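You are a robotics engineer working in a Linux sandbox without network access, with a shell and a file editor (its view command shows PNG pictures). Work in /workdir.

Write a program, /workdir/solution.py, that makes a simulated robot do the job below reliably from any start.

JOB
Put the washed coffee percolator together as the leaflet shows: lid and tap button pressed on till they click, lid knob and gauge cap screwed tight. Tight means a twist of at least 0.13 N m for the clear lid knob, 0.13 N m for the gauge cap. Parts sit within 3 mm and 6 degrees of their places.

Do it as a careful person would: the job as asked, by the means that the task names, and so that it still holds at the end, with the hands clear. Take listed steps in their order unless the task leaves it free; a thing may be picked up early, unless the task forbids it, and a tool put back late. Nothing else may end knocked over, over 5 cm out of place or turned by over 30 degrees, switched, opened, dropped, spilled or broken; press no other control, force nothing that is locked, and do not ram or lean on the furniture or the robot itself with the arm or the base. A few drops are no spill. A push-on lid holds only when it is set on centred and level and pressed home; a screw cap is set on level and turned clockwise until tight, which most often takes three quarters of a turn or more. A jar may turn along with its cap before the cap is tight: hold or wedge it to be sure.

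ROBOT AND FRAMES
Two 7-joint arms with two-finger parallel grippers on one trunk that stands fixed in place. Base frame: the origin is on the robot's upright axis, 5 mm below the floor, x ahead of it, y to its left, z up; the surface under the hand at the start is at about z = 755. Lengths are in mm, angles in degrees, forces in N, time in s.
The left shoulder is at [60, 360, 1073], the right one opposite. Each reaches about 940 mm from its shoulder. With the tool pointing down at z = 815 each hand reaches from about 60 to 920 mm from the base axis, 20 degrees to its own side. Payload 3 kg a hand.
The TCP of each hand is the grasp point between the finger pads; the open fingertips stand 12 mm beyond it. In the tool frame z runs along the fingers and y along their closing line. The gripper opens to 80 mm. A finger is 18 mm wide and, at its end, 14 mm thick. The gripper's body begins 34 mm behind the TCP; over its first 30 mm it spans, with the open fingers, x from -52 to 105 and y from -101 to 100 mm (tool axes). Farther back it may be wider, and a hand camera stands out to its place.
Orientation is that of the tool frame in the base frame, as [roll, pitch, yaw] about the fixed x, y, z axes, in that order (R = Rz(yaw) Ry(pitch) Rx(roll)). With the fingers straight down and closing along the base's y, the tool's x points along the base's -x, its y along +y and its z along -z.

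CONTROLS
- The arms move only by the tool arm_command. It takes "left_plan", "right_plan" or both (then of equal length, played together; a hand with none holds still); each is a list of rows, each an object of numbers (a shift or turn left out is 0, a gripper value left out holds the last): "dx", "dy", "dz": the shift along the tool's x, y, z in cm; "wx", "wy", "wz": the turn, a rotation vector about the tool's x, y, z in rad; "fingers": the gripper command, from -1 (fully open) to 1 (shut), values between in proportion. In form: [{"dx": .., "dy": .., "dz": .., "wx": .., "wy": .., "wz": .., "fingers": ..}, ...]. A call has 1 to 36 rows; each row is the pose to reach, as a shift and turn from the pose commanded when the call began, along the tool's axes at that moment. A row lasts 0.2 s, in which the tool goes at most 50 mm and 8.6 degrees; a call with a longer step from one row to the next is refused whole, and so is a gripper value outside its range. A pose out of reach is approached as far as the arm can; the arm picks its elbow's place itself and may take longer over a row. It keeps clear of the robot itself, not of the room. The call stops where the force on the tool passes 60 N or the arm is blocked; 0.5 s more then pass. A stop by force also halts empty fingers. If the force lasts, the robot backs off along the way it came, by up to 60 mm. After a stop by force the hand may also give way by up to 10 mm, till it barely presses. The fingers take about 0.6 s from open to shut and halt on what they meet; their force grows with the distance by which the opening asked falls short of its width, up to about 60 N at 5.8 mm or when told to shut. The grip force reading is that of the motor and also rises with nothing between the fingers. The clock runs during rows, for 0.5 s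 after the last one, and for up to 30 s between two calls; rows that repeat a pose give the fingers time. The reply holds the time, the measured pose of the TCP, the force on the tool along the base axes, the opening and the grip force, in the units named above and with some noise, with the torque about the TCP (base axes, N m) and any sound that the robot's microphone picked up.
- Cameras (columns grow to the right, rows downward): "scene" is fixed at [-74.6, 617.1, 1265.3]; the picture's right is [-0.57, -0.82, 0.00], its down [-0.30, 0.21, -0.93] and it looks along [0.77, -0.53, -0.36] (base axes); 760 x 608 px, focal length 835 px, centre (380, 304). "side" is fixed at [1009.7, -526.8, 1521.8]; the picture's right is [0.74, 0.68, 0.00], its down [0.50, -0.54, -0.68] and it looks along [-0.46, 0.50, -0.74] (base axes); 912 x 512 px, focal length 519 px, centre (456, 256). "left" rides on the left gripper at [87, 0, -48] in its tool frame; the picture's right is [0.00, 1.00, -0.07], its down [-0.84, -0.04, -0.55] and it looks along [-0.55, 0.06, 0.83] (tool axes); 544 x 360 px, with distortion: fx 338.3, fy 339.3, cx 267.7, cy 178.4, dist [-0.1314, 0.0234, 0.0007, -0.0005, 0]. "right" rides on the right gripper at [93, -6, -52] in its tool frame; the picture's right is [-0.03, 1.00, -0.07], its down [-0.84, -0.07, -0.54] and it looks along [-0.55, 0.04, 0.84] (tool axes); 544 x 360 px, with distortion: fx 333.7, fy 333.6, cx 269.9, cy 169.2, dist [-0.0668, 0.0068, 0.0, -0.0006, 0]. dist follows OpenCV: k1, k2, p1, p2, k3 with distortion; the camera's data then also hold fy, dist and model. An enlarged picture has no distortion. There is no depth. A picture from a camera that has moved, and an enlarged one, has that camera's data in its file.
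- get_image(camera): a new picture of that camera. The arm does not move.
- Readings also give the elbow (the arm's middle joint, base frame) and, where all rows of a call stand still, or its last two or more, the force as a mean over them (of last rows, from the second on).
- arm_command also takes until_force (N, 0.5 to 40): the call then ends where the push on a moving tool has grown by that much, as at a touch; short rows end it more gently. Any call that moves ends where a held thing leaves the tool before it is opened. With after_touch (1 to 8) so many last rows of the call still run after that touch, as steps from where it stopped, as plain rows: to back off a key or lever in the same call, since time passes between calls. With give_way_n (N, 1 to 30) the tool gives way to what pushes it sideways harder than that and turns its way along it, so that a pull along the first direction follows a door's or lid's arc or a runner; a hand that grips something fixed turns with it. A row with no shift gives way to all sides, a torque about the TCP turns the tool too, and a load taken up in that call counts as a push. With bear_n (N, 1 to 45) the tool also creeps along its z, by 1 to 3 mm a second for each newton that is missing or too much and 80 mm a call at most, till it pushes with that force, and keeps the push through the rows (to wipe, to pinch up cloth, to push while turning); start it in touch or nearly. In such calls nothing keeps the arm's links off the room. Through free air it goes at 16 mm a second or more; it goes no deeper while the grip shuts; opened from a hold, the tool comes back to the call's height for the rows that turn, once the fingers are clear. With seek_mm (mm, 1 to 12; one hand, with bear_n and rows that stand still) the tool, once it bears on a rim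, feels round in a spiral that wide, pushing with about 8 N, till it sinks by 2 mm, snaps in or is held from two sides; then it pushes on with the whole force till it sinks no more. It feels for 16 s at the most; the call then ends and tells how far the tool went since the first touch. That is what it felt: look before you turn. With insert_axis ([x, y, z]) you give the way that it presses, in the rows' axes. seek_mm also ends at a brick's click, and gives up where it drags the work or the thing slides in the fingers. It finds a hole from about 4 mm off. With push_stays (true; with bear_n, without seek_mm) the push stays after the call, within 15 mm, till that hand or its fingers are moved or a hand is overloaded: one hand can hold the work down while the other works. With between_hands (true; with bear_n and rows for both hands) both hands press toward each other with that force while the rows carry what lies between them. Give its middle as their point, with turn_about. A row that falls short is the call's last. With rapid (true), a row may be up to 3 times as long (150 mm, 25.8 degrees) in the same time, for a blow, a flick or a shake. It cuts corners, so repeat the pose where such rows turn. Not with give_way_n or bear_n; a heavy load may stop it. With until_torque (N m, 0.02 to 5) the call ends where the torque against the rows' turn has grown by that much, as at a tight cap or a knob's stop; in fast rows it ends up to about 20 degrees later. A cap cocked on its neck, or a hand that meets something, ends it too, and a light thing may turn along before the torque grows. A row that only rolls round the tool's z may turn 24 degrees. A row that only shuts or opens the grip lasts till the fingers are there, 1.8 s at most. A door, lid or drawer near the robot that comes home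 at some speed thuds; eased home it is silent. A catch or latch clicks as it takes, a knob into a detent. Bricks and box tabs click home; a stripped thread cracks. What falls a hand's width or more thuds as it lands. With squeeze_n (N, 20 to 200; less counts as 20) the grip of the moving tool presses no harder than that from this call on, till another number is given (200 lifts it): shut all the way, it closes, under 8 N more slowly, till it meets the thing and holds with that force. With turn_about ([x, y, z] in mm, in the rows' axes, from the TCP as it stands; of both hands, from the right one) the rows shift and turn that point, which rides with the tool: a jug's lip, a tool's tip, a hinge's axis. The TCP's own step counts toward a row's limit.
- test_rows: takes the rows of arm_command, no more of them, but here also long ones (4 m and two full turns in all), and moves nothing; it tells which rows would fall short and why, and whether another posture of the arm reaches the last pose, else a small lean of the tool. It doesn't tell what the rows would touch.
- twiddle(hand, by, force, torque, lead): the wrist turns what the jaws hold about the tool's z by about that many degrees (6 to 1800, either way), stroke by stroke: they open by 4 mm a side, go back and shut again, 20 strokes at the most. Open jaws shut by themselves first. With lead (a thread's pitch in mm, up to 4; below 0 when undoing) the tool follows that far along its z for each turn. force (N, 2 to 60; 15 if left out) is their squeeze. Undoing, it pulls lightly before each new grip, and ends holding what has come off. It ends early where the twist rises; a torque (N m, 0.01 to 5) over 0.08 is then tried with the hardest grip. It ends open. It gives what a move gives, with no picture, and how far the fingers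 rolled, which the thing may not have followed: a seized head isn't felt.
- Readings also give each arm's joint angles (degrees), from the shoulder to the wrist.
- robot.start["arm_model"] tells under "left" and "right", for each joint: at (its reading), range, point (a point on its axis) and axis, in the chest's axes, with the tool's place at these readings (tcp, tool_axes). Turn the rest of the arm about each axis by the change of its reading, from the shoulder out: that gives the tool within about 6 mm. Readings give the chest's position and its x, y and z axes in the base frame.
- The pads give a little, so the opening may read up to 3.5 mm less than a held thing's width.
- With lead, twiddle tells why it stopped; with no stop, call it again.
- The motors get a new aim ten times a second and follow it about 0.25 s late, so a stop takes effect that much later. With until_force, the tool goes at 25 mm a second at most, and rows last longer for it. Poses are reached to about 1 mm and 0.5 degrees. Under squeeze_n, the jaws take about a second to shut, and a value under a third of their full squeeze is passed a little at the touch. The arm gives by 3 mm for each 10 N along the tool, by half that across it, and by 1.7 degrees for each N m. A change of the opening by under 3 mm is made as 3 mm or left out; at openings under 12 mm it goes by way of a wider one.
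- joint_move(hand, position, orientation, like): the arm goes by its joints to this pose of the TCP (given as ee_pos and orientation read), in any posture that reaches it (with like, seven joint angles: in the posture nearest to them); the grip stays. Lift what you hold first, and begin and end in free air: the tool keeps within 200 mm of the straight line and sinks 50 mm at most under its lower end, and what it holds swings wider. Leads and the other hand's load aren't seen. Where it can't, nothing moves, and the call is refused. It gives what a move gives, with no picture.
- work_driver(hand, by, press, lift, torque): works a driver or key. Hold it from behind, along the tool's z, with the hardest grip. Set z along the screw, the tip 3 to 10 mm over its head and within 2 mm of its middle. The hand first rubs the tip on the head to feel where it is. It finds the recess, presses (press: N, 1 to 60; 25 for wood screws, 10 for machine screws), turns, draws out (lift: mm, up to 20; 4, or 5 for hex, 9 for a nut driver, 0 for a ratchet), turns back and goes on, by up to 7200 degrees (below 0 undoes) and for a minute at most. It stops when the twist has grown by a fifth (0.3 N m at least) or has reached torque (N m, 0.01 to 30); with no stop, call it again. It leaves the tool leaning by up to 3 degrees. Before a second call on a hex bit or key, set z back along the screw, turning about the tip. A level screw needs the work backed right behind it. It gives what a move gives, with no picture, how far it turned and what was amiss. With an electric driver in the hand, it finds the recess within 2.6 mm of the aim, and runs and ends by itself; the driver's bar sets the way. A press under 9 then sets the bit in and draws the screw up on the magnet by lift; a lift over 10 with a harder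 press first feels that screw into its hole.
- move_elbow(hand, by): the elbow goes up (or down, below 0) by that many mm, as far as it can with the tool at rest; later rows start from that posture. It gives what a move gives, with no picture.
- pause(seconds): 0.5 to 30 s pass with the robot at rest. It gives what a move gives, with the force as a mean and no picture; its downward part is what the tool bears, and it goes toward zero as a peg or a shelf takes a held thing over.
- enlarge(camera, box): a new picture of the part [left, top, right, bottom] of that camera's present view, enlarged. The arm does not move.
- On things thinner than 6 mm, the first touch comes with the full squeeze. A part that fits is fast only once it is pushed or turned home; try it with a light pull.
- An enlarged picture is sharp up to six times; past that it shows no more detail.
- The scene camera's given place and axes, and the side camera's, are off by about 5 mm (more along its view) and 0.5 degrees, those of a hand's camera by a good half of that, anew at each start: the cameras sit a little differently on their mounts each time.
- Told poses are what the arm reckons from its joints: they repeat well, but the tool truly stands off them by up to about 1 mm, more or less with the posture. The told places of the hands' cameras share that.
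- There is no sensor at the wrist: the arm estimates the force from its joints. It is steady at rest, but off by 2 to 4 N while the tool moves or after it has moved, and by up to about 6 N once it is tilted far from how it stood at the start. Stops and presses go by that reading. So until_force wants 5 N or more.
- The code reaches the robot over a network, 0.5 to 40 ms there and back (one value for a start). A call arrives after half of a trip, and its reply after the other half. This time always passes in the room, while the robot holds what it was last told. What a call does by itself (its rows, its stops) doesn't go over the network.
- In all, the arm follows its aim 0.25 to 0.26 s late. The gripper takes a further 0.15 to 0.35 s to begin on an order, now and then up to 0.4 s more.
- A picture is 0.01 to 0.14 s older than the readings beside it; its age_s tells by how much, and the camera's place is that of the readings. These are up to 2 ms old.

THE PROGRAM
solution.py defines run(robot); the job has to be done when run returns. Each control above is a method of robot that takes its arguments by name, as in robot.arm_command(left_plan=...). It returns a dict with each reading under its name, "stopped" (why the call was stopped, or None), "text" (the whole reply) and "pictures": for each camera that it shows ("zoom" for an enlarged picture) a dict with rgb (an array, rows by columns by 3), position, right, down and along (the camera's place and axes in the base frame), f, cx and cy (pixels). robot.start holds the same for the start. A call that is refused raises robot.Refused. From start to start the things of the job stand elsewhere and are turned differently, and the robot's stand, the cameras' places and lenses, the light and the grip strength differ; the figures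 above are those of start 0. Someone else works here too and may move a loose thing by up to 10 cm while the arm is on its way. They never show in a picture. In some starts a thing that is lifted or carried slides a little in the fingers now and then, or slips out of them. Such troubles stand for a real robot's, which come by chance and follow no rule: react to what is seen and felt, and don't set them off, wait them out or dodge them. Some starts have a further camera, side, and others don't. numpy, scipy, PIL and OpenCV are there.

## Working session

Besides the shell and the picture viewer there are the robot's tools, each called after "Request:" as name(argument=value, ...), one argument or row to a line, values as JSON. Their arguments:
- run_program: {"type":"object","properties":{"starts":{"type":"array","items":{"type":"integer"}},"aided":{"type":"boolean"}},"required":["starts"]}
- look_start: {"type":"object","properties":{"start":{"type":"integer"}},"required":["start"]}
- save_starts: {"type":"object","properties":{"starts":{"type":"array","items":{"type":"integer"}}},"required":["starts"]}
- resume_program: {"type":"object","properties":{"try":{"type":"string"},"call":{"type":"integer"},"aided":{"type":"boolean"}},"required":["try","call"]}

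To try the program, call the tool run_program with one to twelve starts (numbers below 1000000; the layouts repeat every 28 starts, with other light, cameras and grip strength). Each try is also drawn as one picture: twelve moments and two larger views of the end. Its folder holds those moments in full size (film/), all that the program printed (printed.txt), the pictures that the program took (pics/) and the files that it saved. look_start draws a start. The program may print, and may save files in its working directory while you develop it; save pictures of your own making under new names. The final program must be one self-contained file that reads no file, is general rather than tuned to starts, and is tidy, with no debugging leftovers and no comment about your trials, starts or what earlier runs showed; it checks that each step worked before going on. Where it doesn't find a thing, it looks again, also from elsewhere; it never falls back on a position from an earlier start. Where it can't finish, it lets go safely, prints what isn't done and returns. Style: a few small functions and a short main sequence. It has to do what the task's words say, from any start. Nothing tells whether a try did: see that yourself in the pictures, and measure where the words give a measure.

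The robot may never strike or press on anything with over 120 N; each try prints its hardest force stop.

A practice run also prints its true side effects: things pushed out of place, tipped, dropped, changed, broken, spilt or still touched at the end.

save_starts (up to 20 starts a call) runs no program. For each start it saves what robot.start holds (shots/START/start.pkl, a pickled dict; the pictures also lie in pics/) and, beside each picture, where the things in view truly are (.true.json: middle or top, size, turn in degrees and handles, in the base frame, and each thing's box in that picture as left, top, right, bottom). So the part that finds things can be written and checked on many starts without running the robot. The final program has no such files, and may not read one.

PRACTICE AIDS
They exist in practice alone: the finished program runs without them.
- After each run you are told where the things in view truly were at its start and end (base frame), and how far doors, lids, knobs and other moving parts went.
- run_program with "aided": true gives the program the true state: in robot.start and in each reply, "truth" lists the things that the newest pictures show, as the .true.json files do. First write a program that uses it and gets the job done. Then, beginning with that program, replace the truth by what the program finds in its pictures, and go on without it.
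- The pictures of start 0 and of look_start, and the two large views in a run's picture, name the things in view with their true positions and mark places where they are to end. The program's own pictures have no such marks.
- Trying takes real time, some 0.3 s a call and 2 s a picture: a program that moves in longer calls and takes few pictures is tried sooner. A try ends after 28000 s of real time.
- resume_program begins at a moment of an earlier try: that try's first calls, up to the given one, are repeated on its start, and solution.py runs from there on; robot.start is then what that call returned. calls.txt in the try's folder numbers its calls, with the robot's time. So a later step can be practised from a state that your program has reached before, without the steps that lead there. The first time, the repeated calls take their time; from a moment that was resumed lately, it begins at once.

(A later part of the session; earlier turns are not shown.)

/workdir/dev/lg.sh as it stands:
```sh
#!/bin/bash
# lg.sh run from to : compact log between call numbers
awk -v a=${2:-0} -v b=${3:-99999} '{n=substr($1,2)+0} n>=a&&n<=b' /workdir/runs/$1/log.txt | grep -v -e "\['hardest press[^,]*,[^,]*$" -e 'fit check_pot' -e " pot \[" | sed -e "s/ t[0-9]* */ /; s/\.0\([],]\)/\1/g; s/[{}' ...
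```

View /tmp/fv.png

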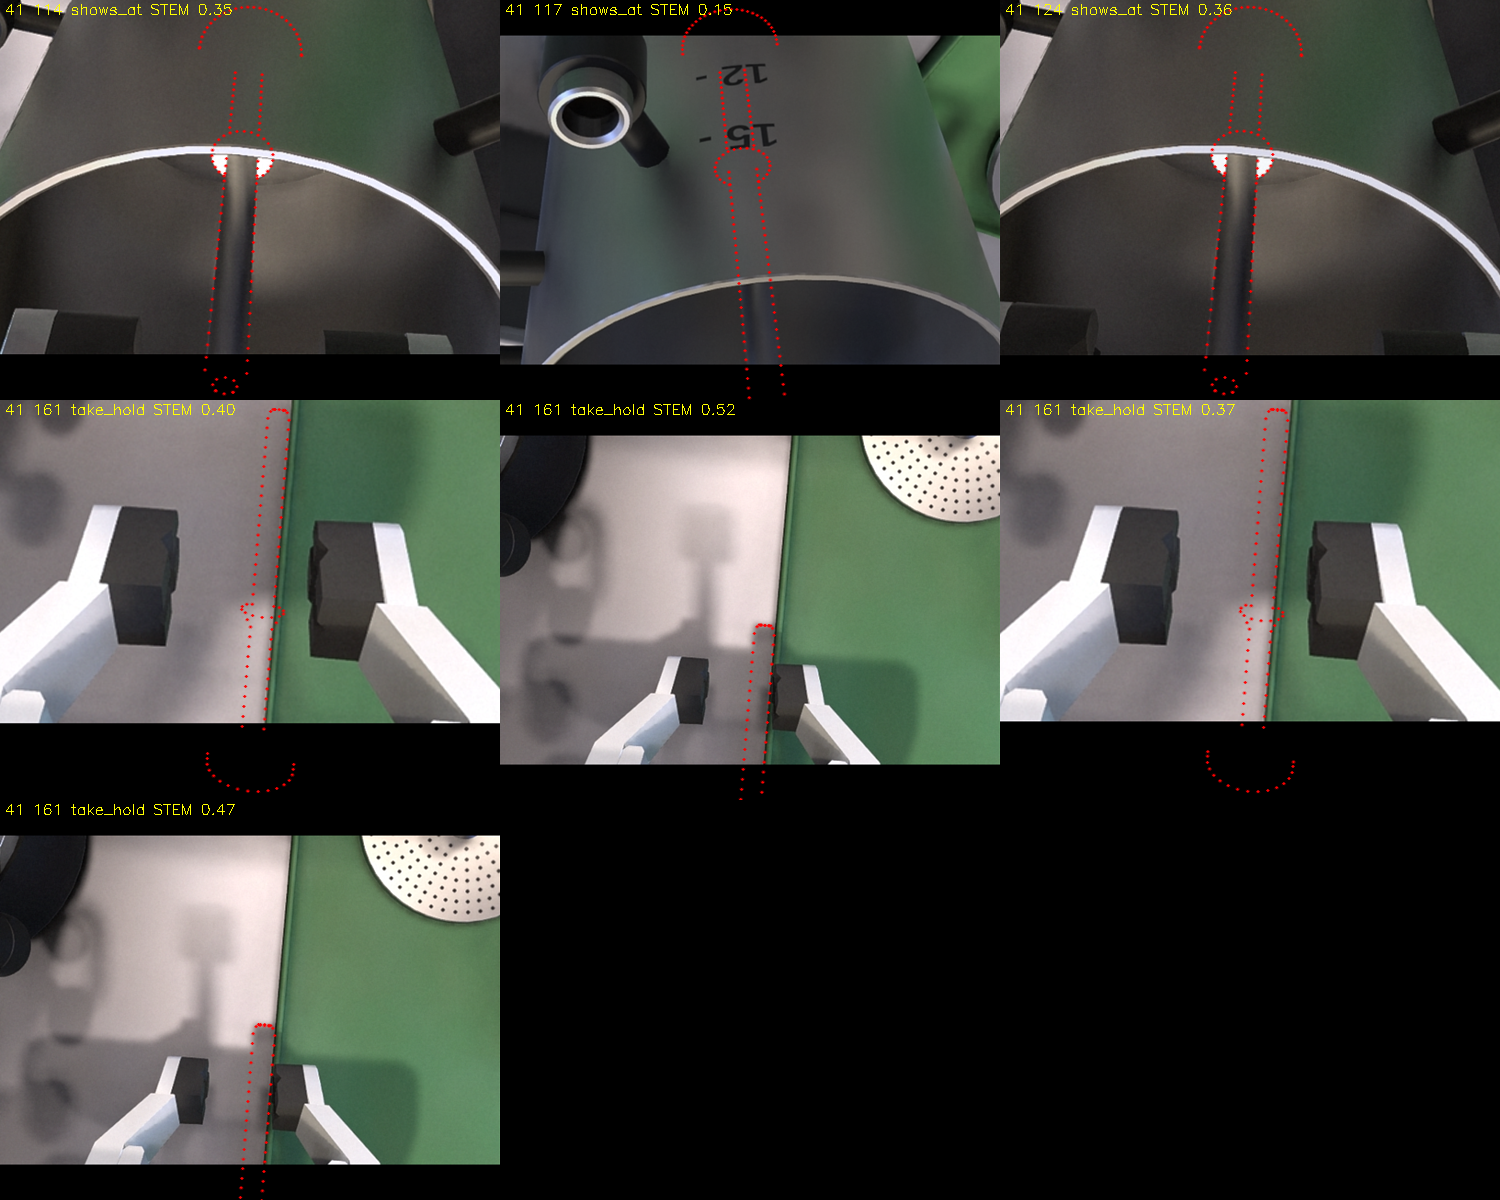

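```bash
cd /workdir && tail -16 runs/050_start41/calls.txt | cut -c1-260; W=190 dev/lg.sh 050_start44 0 230 | grep -v "search [A-R]\|search SPRI\|search SO\|search TU"
```

```text
165 277.9 s arm_command
166 279.1 s arm_command
167 280.4 s arm_command
168 281.3 s arm_command
169 283.9 s arm_command
170 286.4 s arm_command
171 287.2 s arm_command
172 288.1 s arm_command
173 288.8 s arm_command
174 289.6 s arm_command
175 290.6 s arm_command
176 291.3 s arm_command
177 292.1 s arm_command
178 293.0 s arm_command
179 293.8 s arm_command
180 296.1 s joint_move
#4 fit find_pot RIM [0.76 0.69] d [-1.7 1.35 -1.2] at [638.3 96.4 951.4] tilt 0.0 
#30 == pump stem 
#58 search STEM 0.05 [479. -210. 830.] tilt 0 true [654 454 763] tilt 94 z[734 792]
#58 search STEM 0.10 [661. 452. 762.] tilt 95 true [654 454 763] tilt 94 z[734 792]
#58 search SPREADER 0.38 [699. 414. 757.] tilt 0 true [699 415 758] tilt 0 z[749 767]
#58 plan_pick left risk 9.22 [726.97 445. 765.55] [-6.39 -25. -0.] up [-55. 0. 250.]
#58 remedies [(9.9 move_ p stem) (10.3 move_ plate) (12.4 g array([25. -92.])) (12.4 g array([-67. -67.])) (12.4 g array([56. -33.])) (12.4 g array([-0. -35.])) (12.4 g array([-65. 0.]))]
#64 fit take_hold STEM [0.65 0.71] d [-5.72 1.01 0.44] at [655.1 453.4 762.3] tilt 94.2 true [654 454 763] tilt 94 z[734 792]
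#64 fit take_hold STEM [0.64 0.72] d [-5.89 1.04 0.05] at [654.9 453.5 761.5] tilt 94.4 true [654 454 763] tilt 94 z[734 792]
#66 left force: 6 [721.5 446. 774.5] yaw -6 F [0.6 -0.7 1.8] Tz 0.06 w 23.4 ["STOP force]
#67 left force: 6 [721.7 446. 774.5] yaw -6 F [1 -0.4 2.2] Tz -0.01 w 23.4 ["STOP force]
#67 !! TROUBLE something is in the way of the pump stem @ [fetch pick take_hold reach need] true [655 454 763] tilt 94 z[734 792]
#71 == pump stem again
#99 search STEM 0.08 [582. -145. 838.] tilt 1 true [654 454 763] tilt 94 z[734 792]
#99 search STEM 0.08 [539. 264. 757.] tilt 97 true [654 454 763] tilt 94 z[734 792]
#99 search SPREADER 0.34 [698. 408. 758.] tilt 0 true [698 409 758] tilt 0 z[749 767]
#99 plan_pick right risk 0.43 [582.93 -143.79 909.09] [60.03 6.51 -0.05] up [0. 0. 222.]
#105 fit take_hold STEM [0.26 0.21] d [-1.64 0.19 -0.48] at [580.4 -145.2 837.6] tilt 1.1 true [654 454 763] tilt 94 z[734 792]
#105 fit take_hold STEM [0.19 0.23] d [1.04 2.63 -0.07] at [582.1 -144.6 829.6] tilt 0.0 true [654 454 763] tilt 94 z[734 792]
#105 !! TROUBLE the pump stem is not where it was seen @ [fetch pick take_hold need] true [654 454 763] tilt 94 z[734 792]
#109 == pump stem again
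#137 search STEM 0.05 [535. -262. 830.] tilt 0 true [654 454 763] tilt 94 z[734 792]
#137 search STEM 0.05 [773. -252. 762.] tilt 97 true [654 454 763] tilt 94 z[734 792]
#137 search SPREADER 0.33 [699. 408. 757.] tilt 0 true [698 409 758] tilt 0 z[749 767]
#137 plan_pick right risk 0.51 [535.12 -262.31 900.83] [75. 8. 0.] up [0. 0. 230.]
#143 fit take_hold STEM [0.19 0.25] d [-1.55 1.69 0.24] at [533.6 -260.6 830.1] tilt 2.6 true [654 454 763] tilt 94 z[734 792]
#143 fit take_hold STEM [0.2 0.27] d [-3.35 -0.56 0.01] at [531.8 -262.9 829.7] tilt 0.0 true [654 454 763] tilt 94 z[734 792]
#143 !! TROUBLE the pump stem is not where it was seen @ [fetch pick take_hold need] true [654 454 763] tilt 94 z[734 792]
#147 == pump stem again
#176 joint_move right [42.3 -19.3 -14.3 122.5 2.1 62.8 -27.4] None
#176 search STEM 0.06 [557. -295. 830.] tilt 0 true [654 454 763] tilt 94 z[734 792]
#176 search STEM 0.05 [524. 265. 757.] tilt 95 true [654 454 763] tilt 94 z[734 792]
#176 search SPREADER 0.33 [698. 407. 758.] tilt 0 true [698 409 758] tilt 0 z[749 767]
#176 plan_pick right risk 1.11 [557.37 -295.01 900.75] [-30. 8. 0.] up [0. 0. 230.]
#182 fit take_hold STEM [0.2 0.25] d [0.71 5.3 1.4] at [558.1 -289.7 831.2] tilt 0.2 true [654 454 763] tilt 94 z[734 792]
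#182 fit take_hold STEM [0.17 0.24] d [-0.3 6.09 -0.1] at [557.1 -288.9 829.6] tilt 0.0 true [654 454 763] tilt 94 z[734 792]
#182 !! TROUBLE the pump stem is not where it was seen @ [fetch pick take_hold need] true [654 454 763] tilt 94 z[734 792]
#186 == pump stem again
#214 search STEM 0.05 [479. -210. 830.] tilt 0 true [654 454 763] tilt 94 z[734 792]
#214 search STEM 0.10 [552. -59. 757.] tilt 94 true [654 454 763] tilt 94 z[734 792]
#214 search SPREADER 0.38 [699. 408. 757.] tilt 0 true [698 409 758] tilt 0 z[749 767]
#214 plan_pick right risk 13.30 [485.95 -47.63 759.88] [170.06 -45. -0.] up [0. 0. 256.]
#214 remedies [(8.2 move_ p stem) (8.7 move_ lid) (9.2 move_ d knob) (9.4 move_ button) (10.6 g array([-67. 67.])) (10.2 g array([82. 47.])) (10.6 g array([0. 35.])) (20.4 g array([-65. 0.])
#214 plan_pick left risk 6.66 [485.95 -47.63 756.68] [-9.94 0. 0.] up [0. 0. 259.]
#221 fit take_hold STEM [0.25 0.32] d [-4.42 0.57 0.97] at [547.2 -58.6 758.1] tilt 96.0 true [654 454 763] tilt 94 z[734 792]
#221 fit take_hold STEM [0.28 0.34] d [-0.24 0.45 -0.] at [551.4 -58.7 762.7] tilt 94.3 true [654 454 763] tilt 94 z[734 792]
#221 !! TROUBLE the pump stem is not where it was seen @ [fetch move_aside pick take_hold need] true [654 454 763] tilt 94 z[734 792]
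#225 left [485.8 -47.1 967.] yaw -10 F [0.4 0.7 -0.2] Tz -0.04 w 35.5 [left hand out of reach approached as far as the arm can: row 7 (row 7: the arm would meet the other arm; short by 19.0 
#226 joint_move left [65.2 -46.9 -43.9 128.4 -24.4 75.5 -23.7] None
```

View /workdir/runs/050_start44/film.png

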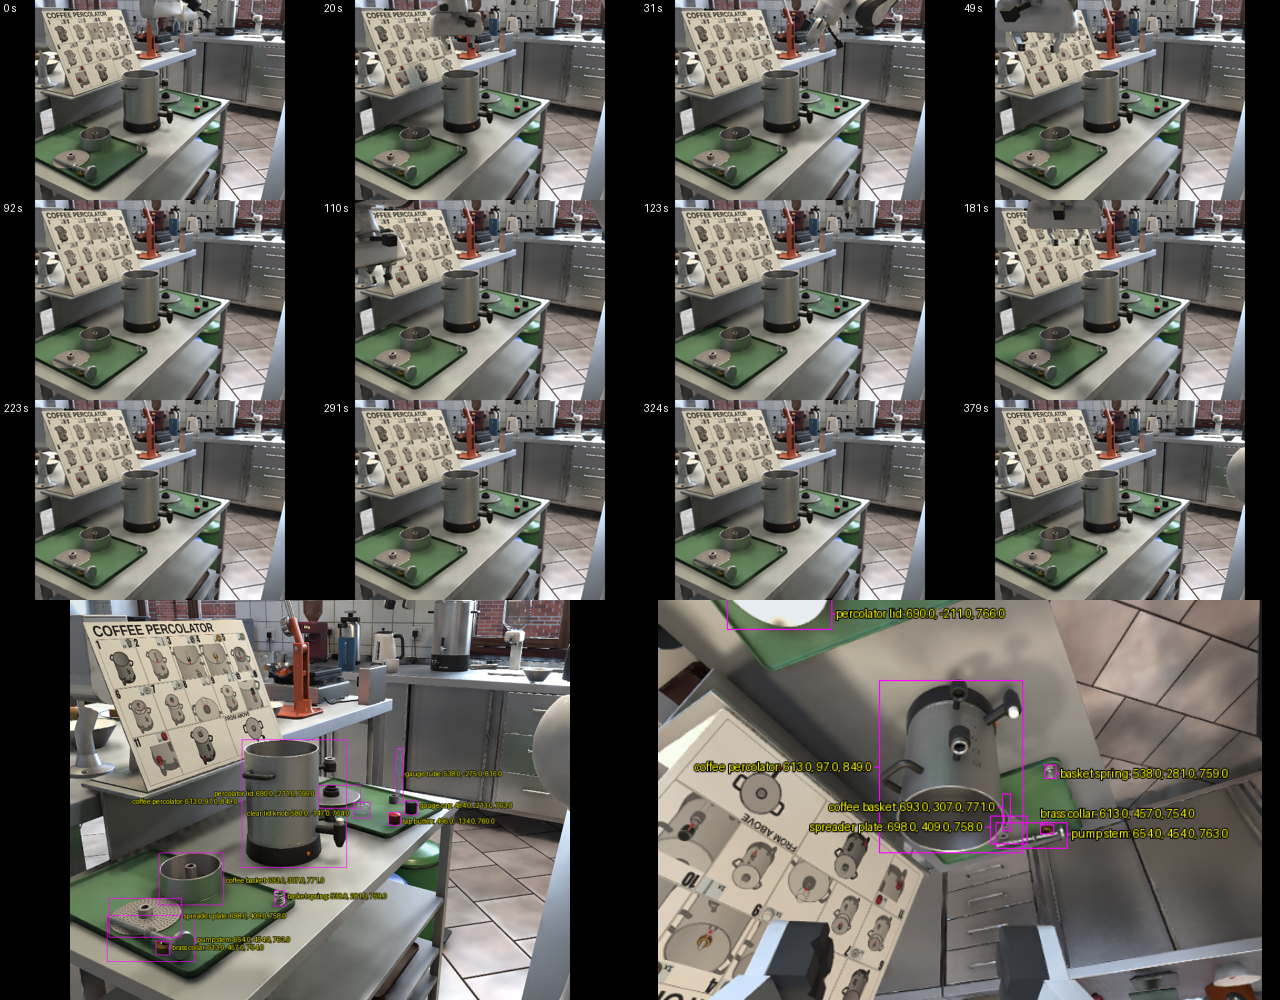

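```bash
cd /workdir && cat src/c_vis.py src/b_shapes.py
```

```text
# ------------------------------------------------------------------ seeing

class View:
    """A hand camera's picture with its colour gradients."""

    def __init__(self, picture, hand):
        self.rgb, self.f, self.hand = picture["rgb"], picture["f"], hand
        self.centre, self.size = np.array([picture["cx"], picture["cy"]]) - .5, np.array(self.rgb.shape[1::-1])
        self.given = camera_pose(picture)
        smooth = cv2.GaussianBlur(22 * np.sqrt(np.float32(self.rgb) + 30), (0, 0), 1)
        self.gx, self.gy = (cv2.Sobel(smooth, -1, dx, 1 - dx) / 8 for dx in (1, 0))
        self.noise = max(.25, np.percentile(np.sqrt((self.gx ** 2 + self.gy ** 2).sum(2)), 25))
        self.open = np.pad(np.ones(self.size[::-1] - 6, np.uint8), 3)

    @property
    def camera(self):
        """The transform from the base frame to the camera's."""
        return inv(shifted(self.given @ self.hand.mount, self.hand.bias))

    def pixels(self, points):
        """Where points, given in the camera's frame, show."""
        return self.centre + self.f * points[..., :2] / np.maximum(points[..., 2:], 1)

    def index(self, pixels):
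        return tuple(np.clip(pixels[..., k] + .5, 0, self.size[k] - 1).astype(int) for k in (1, 0))

    def shown(self, points):
        """The share of these points of the base frame that can be seen."""
        return self.open[self.index(self.pixels(apply(self.camera, points)))].mean()

    def cover(self, points):
        """Leave out the part of the picture that a known thing fills."""
        hull = cv2.convexHull(np.int32(self.pixels(apply(self.camera, points)).clip(-9999, 9999)))
        cv2.polylines(cv2.fillConvexPoly(self.open, hull, 0), [hull], True, 0, 7)

    def colours(self, points):
        """The shares of red, green and blue at points of the base frame; zero where they do not show."""
        index = self.index(self.pixels(apply(self.camera, points)))
        rgb = cv2.blur(self.rgb, (3, 3))[index] + 8.
        return rgb / rgb.sum(-1, keepdims=True) * self.open[index][..., None]

    def outline(self, shape, pose, spacing=5):
        """The edge rows of a shape at pose, in the camera's frame, spacing pixels apart."""
        return shape.outline(inv(pose)[:3, 3], spacing / self.f)

    def trace(self, rows, pose):
        """Pixels and normals of edge rows."""
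        pixels = self.pixels(apply(pose, rows[:, :3]))
        along = self.pixels(apply(pose, rows[:, :3] + .1 * rows[:, 3:6])) - pixels
        return pixels, unit(along)[:, ::-1] * [1, -1]

    def strength(self, across, along):
        """How surely, from 0 to 1, there is an edge with these gradients across and along it."""
        aligned = np.clip((across ** 2 - 3 * along ** 2) / (across ** 2 + along ** 2 + 1e-6), 0, 1)
        return aligned * across ** 2 / (across ** 2 + 9 * self.noise ** 2) * np.sqrt(across / (across + 4))

    def edges(self, pixels, normals, lit, reach):
        """Offsets and strengths of the edges met along each normal."""
        steps = np.arange(-reach, reach + .1, .5)
        spots = np.float32(pixels[:, None] + steps[:, None] * normals[:, None])
        gx, gy = (cv2.remap(g, spots, None, cv2.INTER_CUBIC) for g in (self.gx, self.gy))
        nx, ny = normals.T[:, :, None, None]
        slope = gx * nx + gy * ny
        across, along = norm(slope, axis=2), norm(gx * ny - gy * nx, axis=2)[:, 1:-1]
        before, here, after = across[:, :-2], across[:, 1:-1], across[:, 2:]
        peak = (here > before) & (here >= after) & (slope.sum(2)[:, 1:-1] * lit[:, None] >= 0)
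        offset = steps[1:-1] + peak * .25 * (before - after) / np.minimum(before - 2 * here + after, -1e-6)
        return offset, peak * self.strength(here, along)

    @cached_property
    def ridges(self):
        """For 12 normals, how much more each pixel is an edge than its surroundings are."""
        slopes = [norm(self.gx * nx + self.gy * ny, axis=2) for nx, ny, _ in map(heading, range(0, 180, 15))]
        maps = [self.strength(slopes[k], slopes[k - 6]) for k in range(12)]
        return np.float16([cv2.GaussianBlur(m, (0, 0), .8) - cv2.GaussianBlur(m, (0, 0), 12) for m in maps])

    def match(self, rows, pose, shifts):
        """How well edge rows lie on the picture's edges, for each shift of their pose in the base frame."""
        camera = self.camera
        normals = self.trace(rows, camera @ pose)[1]
        row, col = self.index(self.pixels(apply(camera @ pose, rows[:, :3]) + (shifts @ camera[:3, :3].T)[:, None]))
        ridges = np.float32(self.ridges[np.rint(bearing(normals.T) / 15).astype(int) % 12, row, col])
        return (ridges * self.open[row, col]).mean(1)


def camera_pose(picture):
    return frame(picture["position"], np.column_stack([picture[k] for k in ("right", "down", "along")]))


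def sweep(views, shape, pose, shifts):
    """How well a shape shows in each view, for each shift of its pose."""
    scores = np.zeros((len(views), len(shifts)))
    tiles = shifts[:, :2] // 100 @ [1000, 1]
    for tile in np.unique(tiles):
        group = shifts[tiles == tile]
        there = shifted(pose, group.mean(0))
        for view, score in zip(views, scores):
            if view.shown(group + apply(pose, shape.middle)) or view.shown(apply(there, shape.cloud[::9])):
                rows = view.outline(shape, view.camera @ there, 3)
                score[tiles == tile] = view.match(rows[::len(rows) // 90 + 1], there, group - group.mean(0))
    return scores


def peaks(scores, spots, count, apart=15):
    """The indices of the best spots that lie apart from each other."""
    scores, best = scores.copy(), []
    for _ in range(count):
        best.append(scores.argmax())
        scores[norm(spots - spots[best[-1]], axis=1) < apart] = -9
    return best


def adjust(scene, x, slack):
    """Lay outlines on the pictures' edges, starting up to about slack pixels off.

    scene(x) lists (view, shape, pose in the camera's frame) for the unknowns x, each expected
    within about 1 of zero. Returns x and, for each entry, the share of its outline that is found.
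    """
    count = len(x)
    for step, blur in enumerate(np.geomspace(slack, .7, 9)):
        entries = scene(x)
        if step % 4 == 0:
            outlines = [view.outline(shape, pose) for view, shape, pose in entries]
        nudged = [scene(x + dx) for dx in 1e-3 * np.eye(count)]
        terms = []
        for i, ((view, _, pose), rows) in enumerate(zip(entries, outlines)):
            pixels, normals = view.trace(rows, pose)
            offset, strength = view.edges(pixels, normals, rows[:, 6], round(3 * blur) + 2)
            moved = np.array([view.pixels(apply(other[i][2], rows[:, :3])) for other in nudged])
            shown = view.open[view.index(pixels)]
            terms.append((offset, strength * shown[:, None], 1e3 * ((moved - pixels) * normals).sum(2).T,
                          shown, np.full(len(rows), i)))
        offset, strength, rate, shown, entry = map(np.concatenate, zip(*terms))
        dx = np.zeros(count)
        for _ in range(6):
            pull = strength * np.exp(-.5 * ((offset - (rate @ dx)[:, None]) / blur) ** 2)
            total = pull.sum(1)
            found = total / (total + .15)
            weighted = rate.T * found / (4 * blur ** 2)
            aim = (pull * offset).sum(1) / (total + 1e-9)
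            dx = np.linalg.solve(weighted @ rate + np.eye(count), weighted @ aim - x)
        x = x + dx
    return x, np.bincount(entry, found) / np.maximum(np.bincount(entry, shown), 10)


def fit(views, shape, pose, freedom, about=None):
    """Find a shape near a pose. freedom: the likely shifts and turns, in the frame about."""
    about = frame(apply(pose, shape.middle)) if about is None else about
    basis = np.diag(np.pad(freedom, (0, 6 - len(freedom))))[np.flatnonzero(freedom)]
    cameras, local = [view.camera for view in views], inv(about) @ pose

    def placed(x):
        move = x @ basis
        return about @ frame(move[:3], turn(move[3:])) @ local

    trials = grid(*[np.linspace(-3, 3, 2 * min(int(4 * f), 12) + 1) * f * (f >= .25) for f in freedom[:3]])
    starts = trials @ np.linalg.pinv(basis)[:3]
    scores = sweep(views, shape, pose, trials @ about[:3, :3].T).mean(0) * (1 - .03 * (starts ** 2).sum(1))
    x, found = adjust(lambda x: [(v, shape, c @ placed(x)) for v, c in zip(views, cameras)], starts[scores.argmax()], 4)
    return placed(x), found


def fit_resting(views, shape, pose, spread, ground):
    """Find a part near a pose: resting on the ground, unless it shows clearly better otherwise."""
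    seen, found = fit(views, shape, pose, [spread, spread, 2.5, 4, 4, 4])
    lying = 45 < tilt(pose) < 135
    if not lying:
        pose = frame(pose[:3, 3], between(pose[:3, 2], pose[:3, 2] * UP) @ pose[:3, :3])
    pose = shifted(pose, (ground - apply(pose, shape.cloud)[:, 2].min()) * UP)
    resting, shown = fit(views, shape, pose, [spread, spread, .2 if lying else .5, lying, lying, 4 * lying])
    return (resting, shown) if shown.mean() > .82 * found.mean() else (seen, found)

# ------------------------------------------------------------------ the percolator

RIM = Shape([(67.9, 208.6), (65.3, 208.6)], [0, 1], {0: 1, 1: -1})
BODY = Shape([(0, 45), (67.9, 45), (67.9, 208.6), (65.3, 208.6), (65.3, 50), (0, 50)], [2])
SOCKET = Shape([(0, 0), (10, 0), (10, 19), (6.3, 19), (6.3, 1), (0, 1)], [1, 2, 3])
GAUGE = Shape([(0, 153.7), (12.5, 153.7), (12.5, 171.3), (9.6, 171.3), (9.6, 178.1), (8.8, 179), (6.5, 177.6),
               (6.5, 155), (0, 155)], [1, 2, 3, 4, 6])
TAP = Shape([(0, 28), (5.5, 28), (11.6, 44), (11.6, 73.7), (6.8, 73.7), (6.8, 82), (5.4, 83.5), (0, 83.5)],
            [1, 3, 4, 5, 6])
STEM = Shape([(0, 0), (17.5, 0), (19.4, 1.4), (19.4, 7.3), (4.9, 15.1), (4.9, 63.7), (9.7, 67.5), (9.7, 69.5),
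              (4.9, 69.5), (4.9, 158.8), (2.8, 160.9), (0, 160.9)], [2, 7, 10])
SPRING = Shape([(0, 0), (8.5, 0), (8.5, 18.6), (0, 18.6)], [1, 2])
COLLAR = Shape([(0, 0), (13.5, 0), (13.4, 9.6), (6.5, 9.6), (5.6, 8.6), (5.6, .5), (0, .5)], [1, 2, 3, 4])
BASKET = Shape([(0, 0), (50.5, .5), (50.5, 41.6), (48, 41.6), (48, 2.8), (8.6, 2.8), (8.6, 42), (5.7, 42),
                (5.7, 3), (0, 3)], [1, 2, 3, 5, 6, 7])
SPREADER = Shape([(0, 0), (52.3, 0), (52.3, 2.8), (10.5, 2.8), (10.5, 17.4), (5.7, 17.4), (5.7, 1), (0, 1)],
                 [1, 2, 3, 4, 5])
LID = Shape([(0, 0), (64.8, 0), (64.8, 7.4), (70.8, 7.4), (70.8, 10.2), (20.1, 11.6), (20.1, 25.3), (14.4, 25.3),
             (14.4, 32.5), (11.6, 33.4), (11.6, 20), (0, 20)], [3, 4, 5, 6, 7, 8, 9])
KNOB = Shape([(0, 0), (17.8, 0), (18.2, 9.3), (15, 9.3), (18.3, 9.3), (18.5, 17.9), (17.6, 21), (15.9, 23.8),
              (12.8, 26.4), (9, 28.2), (0, 29.3)], [1, 2, 3], clear=9.3)
TUBE = Shape([(0, 0), (5.8, 0), (5.8, 131), (4.8, 132), (0, 132)], [1, 2, 3])
CAP = Shape([(0, 0), (13.4, 0), (13.4, 23.3), (13.1, 25.6), (11.7, 27.1), (0, 27.1)], [1, 3, 4])
BUTTON = Shape([(0, 0), (12.6, 0), (12.6, 19.4), (0, 22.3)], [1, 2])


COVER = Shape(LID.profile + [0, 201.4], LID.rings)
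GREEN, TINTS = (-.5, 1, -.5), {BUTTON: (5, -5, 0), COLLAR: (5, 0, -5)}

# The pot's frame has its origin on the table and its x axis toward the tap.
CENTRE, AT_GAUGE, AT_TAP, HANDLE = np.zeros(3), 97.4 * heading(42.8), 113 * X, 97.3
POT = [Shape([(76, 0), (76, 50), (68, 50), (68, 208.6), (65, 208.6)], []).cloud,
       *[block((68, 100), (-28, 28), (171, 182)) @ turn(side * UP) for side in (-HANDLE, HANDLE)],
       np.vstack([TAP.cloud + AT_TAP, block((76, 105), (-9, 9), (45, 65))]),
       np.vstack([GAUGE.cloud + AT_GAUGE, SPRING.cloud + .8 * AT_GAUGE + 152 * UP]),
       np.vstack([BUTTON.cloud + share * AT_GAUGE + 51 * UP for share in (.8, 1)])]
LEAFLET = grid([0], range(-230, 231, 10), range(-16, 330, 8))
LEAFLET[:, 0] = .53 * LEAFLET[:, 2].clip(0)

# grip: the grasp point's height over the part's base, and width: the part's width there. site and mark: where on
# the pot it goes, and what shows that place. mouth, rest and seat: the heights of its base as it meets the pot, when
# it is set on, and when it is home. fastened: whether it is pressed or screwed home. tilts: how it may lie.
Part = namedtuple("Part", "name shape grip width site mark mouth rest seat fastened tilts")
PARTS = [Part("pump stem", STEM, 151, 10, CENTRE, RIM, 209, 45, 45, False, (96, 90, 82, 73)),
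         Part("basket spring", SPRING, 16, 17, CENTRE, RIM, 206, 114.5, 114.5, False, (90,)),
         Part("brass collar", COLLAR, 13, 27, CENTRE, RIM, 206, 134, 134, False, (90,)),
         Part("coffee basket", BASKET, 42, 17, CENTRE, RIM, 206, 144, 144, False, (90,)),
         Part("spreader plate", SPREADER, 17, 21, CENTRE, RIM, 206, 186, 186, False, ()),
         Part("lid", LID, 25, 41, CENTRE, RIM, 209, 202.3, 201, True, ()),
         Part("lid knob", KNOB, 15, 37, CENTRE, COVER, 234, 233.6, 226.7, True, (90, 180)),
         Part("gauge tube", TUBE, 126, 12, AT_GAUGE, GAUGE, 179, 68, 60.5, False, (90, 85)),
         Part("gauge cap", CAP, 23, 27, AT_GAUGE, GAUGE, 193, 177.5, 171.3, True, (90, 180)),
         Part("tap button", BUTTON, 18, 25, AT_TAP, TAP, 84, 75.5, 73.7, True, (90, 180))]
```

```bash
cd /workdir && cat dev/sv.py dev/st.py; cat dev/dbg2.py; ls runs/050_start44/ ; ls runs/050_start44/pics | grep png | tr '\n' ' '
```

```text
"""replay the first survey of a logged run"""
import sys,json,os; sys.path.insert(0,'/workdir/dev')
from st import *
import st
def pictures(run):
    out=[]
    for f in sorted(glob.glob('/workdir/runs/%s/pics/*_zoom.json'%run)):
        j=json.load(open(f)); j['file']=f[:-4]+'png'; out.append(j)
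    return out
def first_survey(run):
    s=sorted(glob.glob('/workdir/runs/%s/state*.pkl'%run),key=lambda f:int(f.split('state')[1][:-4]))
    b=load(s[0].split('runs/')[1]); d=pickle.load(open(s[0],'rb')); b.middle=b.pot[:3,3]
    for h,(m,bias) in zip(b.hands,d['hands']): h.mount,h.bias=m,bias
    P=pictures(run); stations=[]; i=0
    while len(stations)<4:
        if all(norm(np.subtract(P[i]['position'],p['position']))<2 for p in P[i:i+5]):
            stations.append([View(dict(p,rgb=cv2.imread(p['file'])[...,::-1].copy()),b.hands[len(stations)//2]) for p in P[i:i+5]]); i+=4
            h=b.hands[(len(stations)-1)//2]; h.pose=stations[-1][0].given@inv(h.camera); h.width=80; h.mask_fingers(*stations[-1])
        i+=1
    d=pickle.load(open(s[1],'rb')); b.trays=d['trays']; b.loose={getattr(st,k):v for k,v in d['loose'].items()}
    L=open('/workdir/runs/%s/log.txt'%run).read()
    true={k:np.array(eval(re.search(r'search %s .*true (\[.*?\])'%k,L)[1])) for k in('SPRING','STEM')}
    b.loose[STEM]=frame(true['STEM']-STEM.middle*b.scale,np.eye(3)*b.scale)
    return b,stations,true
"""bench from a logged state"""
import sys,glob,pickle; sys.path.insert(0,'/workdir/dev')
for f in sorted(glob.glob('/workdir/src/[a-z]_*.py')): exec(open(f).read())
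np.set_printoptions(precision=1, suppress=True, linewidth=200)
class Rb: pass
def load(path):
    r=Rb(); r.start=pickle.load(open('/workdir/shots/0/start.pkl','rb')); b=Bench(r)
    d=pickle.load(open('/workdir/runs/'+path,'rb')); b.pot=d['pot']; b.trays=d['trays']; b.fitted=PARTS[:d['fitted']]
    b.loose={globals()[k]:v for k,v in d['loose'].items()}; b.top=COVER if d['fitted']>5 else RIM
    L=d['leaflet']; ax=turn(wrap(bearing(L[3]-L[0])-bearing(LEAFLET[-1]-LEAFLET[0]))*UP); b.leaflet=(LEAFLET-LEAFLET[0])@ax.T+L[0]
    return b


# ---------------- dev instrumentation
import pickle, time, sys, traceback
np.set_printoptions(precision=2, suppress=True, linewidth=200)
MAXA=5; TRUTH={}; ST=dict(n=0,t=0,k=0,bench=None); LOG=open('log.txt','w'); FITS=open('fits.pkl','wb')
NM={LID:'percolator lid',STEM:'pump stem',BASKET:'coffee basket',SPREADER:'spreader plate',TUBE:'gauge tube',BUTTON:'tap button',KNOB:'clear lid knob',COLLAR:'brass collar',CAP:'gauge cap',SPRING:'basket spring'}
SN={v:k for k,v in list(globals().items()) if isinstance(v,Shape)}
def log(*a): print('#%d t%.0f'%(ST['n'],ST['t']),*a,file=LOG,flush=True)
def tr(shape):
    t=TRUTH.get(NM.get(shape)); return '' if not t else 'true %s tilt %s z%s yaw %s'%(t['centre'],t.get('tilt'),t.get('foot_top_z'),t.get('yaw'))
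class Spy:
    def __init__(s,robot):
        s.robot=robot; s.start=robot.start; s.Refused=robot.Refused; s.see(robot.start)
    def see(s,r):
        ST['t']=r.get('t',ST['t'])
        for t in r.get('truth') or []: TRUTH[t['name']]=t
    def __getattr__(s,name):
        def call(**k):
            r=getattr(s.robot,name)(**k); ST['n']+=1; s.see(r)
            if name=='arm_command':
                side='left' if 'left_plan' in k else 'right'; o={a:b for a,b in k.items() if 'plan' not in a and a!='insert_axis'}
                ex=[l[:130] for l in r['text'].split('\n') if not l.startswith(('left_','right_','chest','t:','stops so')) and 'joints allow' not in l and 'hardest press' not in l and 'head pan' not in l]
                if o or ex or set(k[side+'_plan'][0])=={'wz','dz'} and len(k[side+'_plan'])==1: log('  ',side,o,np.array(r[side+'_ee_pos']),'yaw %.0f'%wrap(r[side+'_orientation'][2]-180),'F',r[side+'_force'],'Tz',r[side+'_ft_torque'][2],'w',r[side+'_gripper_width'],ex or '')
                if abs(r[side+'_joint angles'][2])>100 and 'squeeze_n' in k: log('  swung',side,r[side+'_joint angles'])
            if name=='joint_move': log('  joint_move',k['hand'],r[k['hand']+'_joint angles'],r['stopped'])
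            return r
        return call
def pack(v): return dict(rgb=cv2.imencode('.png',v.rgb)[1],f=v.f,centre=v.centre,camera=v.camera,open=cv2.imencode('.png',v.open)[1],side=v.hand.side)
_fit=fit
def fit(views,shape,pose,freedom,about=None):
    p,f=_fit(views,shape,pose,freedom,about); who=sys._getframe(1).f_code.co_name
    if who in('<listcomp>','<dictcomp>','fit_resting'): who=sys._getframe(2).f_code.co_name
    if who=='see_load': ST.setdefault('fs',[]).append(f)
    if who not in('search',):
        A=np.eye(3) if about is None else about[:3,:3]
        if who!='see_load' or ST.get('last')!=ST['n']:
            ST['last']=ST['n']; pickle.dump((ST['n'],who,SN[shape],[pack(v) for v in views],pose,freedom,about,p,f),FITS); FITS.flush()
            log(' fit',who,SN[shape],f,'d',(apply(p,shape.middle)-apply(pose,shape.middle))@A,'at',apply(p,shape.middle).round(1),'tilt %.1f'%tilt(p),tr(shape))
    return p,f
def spy(name,after):
    f=globals()[name]
    def g(*a,**k):
        r=f(*a,**k); after(r,*a); return r
    globals()[name]=g
def showplan(tag):
    def a(r,*_):
        if sys._getframe(2).f_code.co_name not in('plan_pick','risk','remedies'): log(' ',tag,r.hand.side,'risk %.2f'%r.risk,r.way[0][:3,3],r.hand.angles(r.way[0]),'up',(r.way[2]-r.way[0])[:3,3].round())
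    return a
for n in('plan_pick','plan_insertion','plan_setting_down'): spy(n,showplan(n))
spy('search',lambda r,b,st,sh,ti: log(' search',SN[sh],'%.2f'%r[0],*([apply(r[1],sh.middle).round(),'tilt %.0f'%tilt(r[1])] if r[1] is not None else []),tr(sh)))
spy('carry_pot',lambda r,b,a,s: log(' carried pot',a,s))
spy('see_load',lambda r,b,h: log(' load',r[1][:3,3],'swing %.1f'%np.degrees(np.arctan2(r[1][0,2],-r[1][2,2])),'at',apply(h.pose@r[1],r[0].shape.middle).round(1),'H',np.array(ST['fs'][-6:]).mean(1)))
spy('slide',lambda r,*a: log(' slid',a[3],tr(COLLAR)))
def potlog(r,b,*_):
    t=TRUTH.get('coffee percolator'); log(' pot',b.pot[:3,3],'S %.3f face %.1f'%(b.scale,bearing(b.pot[:3,0])),*(['true',(np.array(t['centre'])-25.4*b.scale*heading(t['yaw']-90))[:2],t['foot_top_z'][0],wrap(t['yaw']-90)] if t else []))
spy('check_pot',potlog)
spy('tray_rose',lambda r,*a: log(' tray_rose',r))
_rem=remedies
def remedies(b,p):
    r=list(_rem(b,p)); log(' remedies',[('%.1f'%min(k,99),f.func.__name__[:5],f.args[1].name[-6:] if f.args[1] else f.args[2][:2].round()) for k,f in r]); return r
_mount=mount
def mount(b,part,again):
    if again>=MAXA: raise SystemExit("too many attempts")
    log('==',part.name,'again' if again else '')
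    pickle.dump(dict(pot=b.pot,leaflet=b.leaflet[[0,1,2,-1,-2,len(b.leaflet)//2]],trays=b.trays,fitted=len(b.fitted),loose={SN[k]:v for k,v in b.loose.items()},surveys=b.surveys,hands=[(h.mount,h.bias) for h in b.hands]),open('state%d.pkl'%ST['n'],'wb'))
    try: _mount(b,part,again)
    except Trouble as e: log('!! TROUBLE',e,'@',[f.name for f in traceback.extract_tb(e.__traceback__)][2:],tr(part.shape)); raise
    log(' done',tr(part.shape))
_run=run
def run(robot):
    t0=time.process_time()
    try: _run(Spy(robot))
    except SystemExit as e: print(e)
    print('t',ST['t'],'calls',ST['n'],'cpu %.0f'%(time.process_time()-t0))
calls.txt
film
film.png
fits.pkl
log.txt
pics
printed.txt
solution.py
state109.pkl
state147.pkl
state186.pkl
state30.pkl
state71.pkl
000_left.png 000_right.png 000_scene.png 000_side.png 003_zoom.png 004_zoom.png 010_zoom.png 012_zoom.png 014_zoom.png 017_zoom.png 019_zoom.png 022_zoom.png 024_zoom.png 027_zoom.png 029_zoom.png 031_zoom.png 034_zoom.png 036_zoom.png 037_zoom.png 039_zoom.png 041_zoom.png 042_zoom.png 043_zoom.png 044_zoom.png 045_zoom.png 048_zoom.png 049_zoom.png 050_zoom.png 051_zoom.png 052_zoom.png 055_zoom.png 056_zoom.png 057_zoom.png 058_zoom.png 059_zoom.png 062_zoom.png 063_zoom.png 064_zoom.png 065_zoom.png 066_zoom.png 073_zoom.png 075_zoom.png 085_zoom.png 086_zoom.png 088_zoom.png 089_zoom.png 090_zoom.png 091_zoom.png 092_zoom.png 095_zoom.png 096_zoom.png 097_zoom.png 098_zoom.png 099_zoom.png 103_zoom.png 104_zoom.png 105_zoom.png 106_zoom.png 107_zoom.png 109_zoom.png 110_zoom.png 111_zoom.png 112_zoom.png 113_zoom.png 119_zoom.png 121_zoom.png 127_zoom.png 128_zoom.png 130_zoom.png 131_zoom.png 132_zoom.png 133_zoom.png 134_zoom.png 137_zoom.png 138_zoom.png 139_zoom.png 140_zoom.png 141_zoom.png 144_zoom.png 145_zoom.png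 146_zoom.png 147_zoom.png 148_zoom.png 150_zoom.png 151_zoom.png 152_zoom.png 153_zoom.png 154_zoom.png 161_zoom.png 163_zoom.png 169_zoom.png 170_zoom.png 172_zoom.png 173_zoom.png 174_zoom.png 175_zoom.png 176_zoom.png 178_zoom.png 179_zoom.png 180_zoom.png 181_zoom.png 182_zoom.png 186_zoom.png 187_zoom.png 188_zoom.png 189_zoom.png 190_zoom.png 192_zoom.png 193_zoom.png 194_zoom.png 195_zoom.png 196_zoom.png 203_zoom.png 205_zoom.png 211_zoom.png 212_zoom.png 214_zoom.png 215_zoom.png 216_zoom.png 217_zoom.png 218_zoom.png 220_zoom.png 221_zoom.png 222_zoom.png 223_zoom.png 224_zoom.png 227_zoom.png 228_zoom.png 229_zoom.png 230_zoom.png 231_zoom.png 233_zoom.png 234_zoom.png 235_zoom.png 236_zoom.png 237_zoom.png 245_zoom.png 247_zoom.png 
```

```bash
cd /workdir && sed -n '/^class Shape/,$p' src/a_geo.py; grep -h "search STEM.*tilt [789][0-9] true.*tilt [789][0-9] \|search TUBE.*tilt [789][0-9] true.*tilt [789][0-9] " runs/*/log.txt -H | cut -c1-150
```

```text
class Shape:
    """A solid of revolution: its (radius, height) profile, and the corners that show as rings.

    lit marks rings whose inside is brighter (1) or darker (-1) than their outside.
    Above the height clear, the solid hides nothing.
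    """

    def __init__(self, profile, rings, lit=None, clear=np.inf):
        self.profile, self.rings, self.lit = np.array(profile, float), rings, lit or {}
        self.radius, self.height = self.profile.max(0)
        self.low = self.profile[:, 1].min()
        self.middle = UP * (self.low + self.height) / 2
        self.solid = np.zeros((int(8 * (self.height - self.low)) + 34, int(8 * self.radius) + 18), np.uint8)
        cv2.fillPoly(self.solid, [np.int32(8 * (self.profile.clip(0, [np.inf, clear]) - [0, self.low - 2]) + .5)], 1)
        self.solid = cv2.erode(self.solid, np.ones((3, 3)))
        skin = np.vstack([np.linspace(a, b, int(norm(b - a) / 8) + 1, endpoint=False)
                          for a, b in zip(self.profile, self.profile[1:])])
        self.cloud = np.array([(r * np.cos(a), r * np.sin(a), z) for r, z in skin
                               for a in np.linspace(0, 2 * np.pi, int(r) + 8)])

    def inside(self, points):
        row = np.clip(8 * (points[..., 2] - self.low + 2) + .5, 0, self.solid.shape[0] - 1)
        col = np.clip(8 * np.hypot(points[..., 0], points[..., 1]) + .5, 0, self.solid.shape[1] - 1)
        return self.solid[row.astype(int), col.astype(int)] > 0

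    def outline(self, eye, step):
        """The edges seen from eye, about step radians apart, as rows of point, tangent and lit."""
        sight = eye - self.middle
        rows = self.edges(round(np.arcsin(unit(sight)[2]) * 30) / 30, 1.1 ** round(np.log(norm(sight)) / np.log(1.1)),
                          step)
        spin = turn(bearing(sight) * UP).T
        return np.hstack([rows[:, :3] @ spin, rows[:, 3:6] @ spin, rows[:, 6:]])

    @lru_cache(5000)
    def edges(self, elevation, distance, step):
        eye, rows = self.middle + distance * (np.cos(elevation) * X + np.sin(elevation) * UP), []

        def add(r, z, a, tangent, lit=0):
            rows.append(np.column_stack(np.broadcast_arrays(r * np.cos(a), r * np.sin(a), z, *tangent, lit)))

        for i in self.rings:
            r, z = self.profile[i]
            a = np.linspace(0, 2 * np.pi, int(np.clip(6.3 * r / step / distance, 8, 90)), endpoint=False)
            add(r, z, a, (-np.sin(a), np.cos(a), 0), self.lit.get(i, 0))
        for (r0, z0), (r1, z1) in zip(self.profile, self.profile[1:]):
            slope = (r1 - r0) / max(z1 - z0, 1e-6)
            cosine = (r0 + slope * (eye[2] - z0)) / eye[0]
            if z1 > z0 and np.hypot(r1 - r0, z1 - z0) > 2.5 and abs(cosine) < 1:
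                n = int(np.clip((z1 - z0) * np.cos(elevation) / step / distance, 1, 40))
                z = z0 + (z1 - z0) * (np.arange(n) + .5) / n
                for a in np.arccos(cosine) * np.array([-1, 1]):
                    add(r0 + slope * (z - z0), z, a, (slope * np.cos(a), slope * np.sin(a), 1))
        rows = np.vstack(rows)
        steps = np.arange(.7, 3 * self.radius, .8)[:, None]
        return rows[~self.inside(rows[:, None, :3] + unit(eye - rows[:, None, :3]) * steps).any(1)]


runs/024_start6/log.txt:#58 t57  search STEM 0.12 [711. 404. 772.] tilt 93 true [712.0, 403.0, 776.0] tilt 92 z[748.0, 803.0] yaw 108.0
runs/026_start6/log.txt:#58 t57  search STEM 0.12 [712. 404. 776.] tilt 90 true [712.0, 403.0, 776.0] tilt 92 z[748.0, 803.0] yaw 108.0
runs/026_start6/log.txt:#112 t158  search STEM 0.11 [602. 345. 771.] tilt 96 true [603.0, 344.0, 771.0] tilt 95 z[737.0, 805.0] yaw -62.0
runs/026_start6/log.txt:#172 t269  search STEM 0.15 [ 645. -111.  776.] tilt 90 true [644.0, -112.0, 774.0] tilt 93 z[749.0, 800.0] yaw -120.0
runs/026_start6/log.txt:#213 t338  search STEM 0.14 [ 644. -112.  775.] tilt 92 true [643.0, -112.0, 774.0] tilt 93 z[750.0, 799.0] yaw -115.0
runs/033_start34/log.txt:#60 t64  search STEM 0.07 [729. 412. 778.] tilt 90 true [730.0, 411.0, 775.0] tilt 93 z[745.0, 804.0] yaw 114.0
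runs/037_start5/log.txt:#609 t958  search TUBE 0.15 [ 603. -166.  755.] tilt 87 true [847.0, -255.0, 750.0] tilt 90 z[742.0, 758.0] yaw -151.0
runs/037_start5/log.txt:#654 t1036  search TUBE 0.10 [ 446. -183.  755.] tilt 86 true [847.0, -255.0, 750.0] tilt 90 z[742.0, 758.0] yaw -151.0
runs/037_start5/log.txt:#692 t1102  search TUBE 0.06 [ 754. -237.  749.] tilt 90 true [847.0, -255.0, 750.0] tilt 90 z[742.0, 758.0] yaw -151.0
runs/037_start5/log.txt:#730 t1170  search TUBE 0.08 [ 561. -148.  749.] tilt 87 true [847.0, -255.0, 750.0] tilt 90 z[742.0, 758.0] yaw -151.0
runs/050_start43/log.txt:#58 t59  search STEM 0.12 [469. 313. 797.] tilt 74 true [469.0, 313.0, 801.0] tilt 71 z[756.0, 846.0] yaw -91.0
runs/050_start44/log.txt:#58 t60  search STEM 0.10 [661. 452. 762.] tilt 95 true [654.0, 454.0, 763.0] tilt 94 z[734.0, 792.0] yaw 63.0
runs/050_start44/log.txt:#99 t129  search STEM 0.08 [539. 264. 757.] tilt 97 true [654.0, 454.0, 763.0] tilt 94 z[734.0, 792.0] yaw 63.0
runs/050_start44/log.txt:#137 t192  search STEM 0.05 [ 773. -252.  762.] tilt 97 true [654.0, 454.0, 763.0] tilt 94 z[734.0, 792.0] yaw 63.0
runs/050_start44/log.txt:#176 t259  search STEM 0.05 [524. 265. 757.] tilt 95 true [654.0, 454.0, 763.0] tilt 94 z[734.0, 792.0] yaw 63.0
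runs/050_start44/log.txt:#214 t324  search STEM 0.10 [552. -59. 757.] tilt 94 true [654.0, 454.0, 763.0] tilt 94 z[734.0, 792.0] yaw 63.0
```

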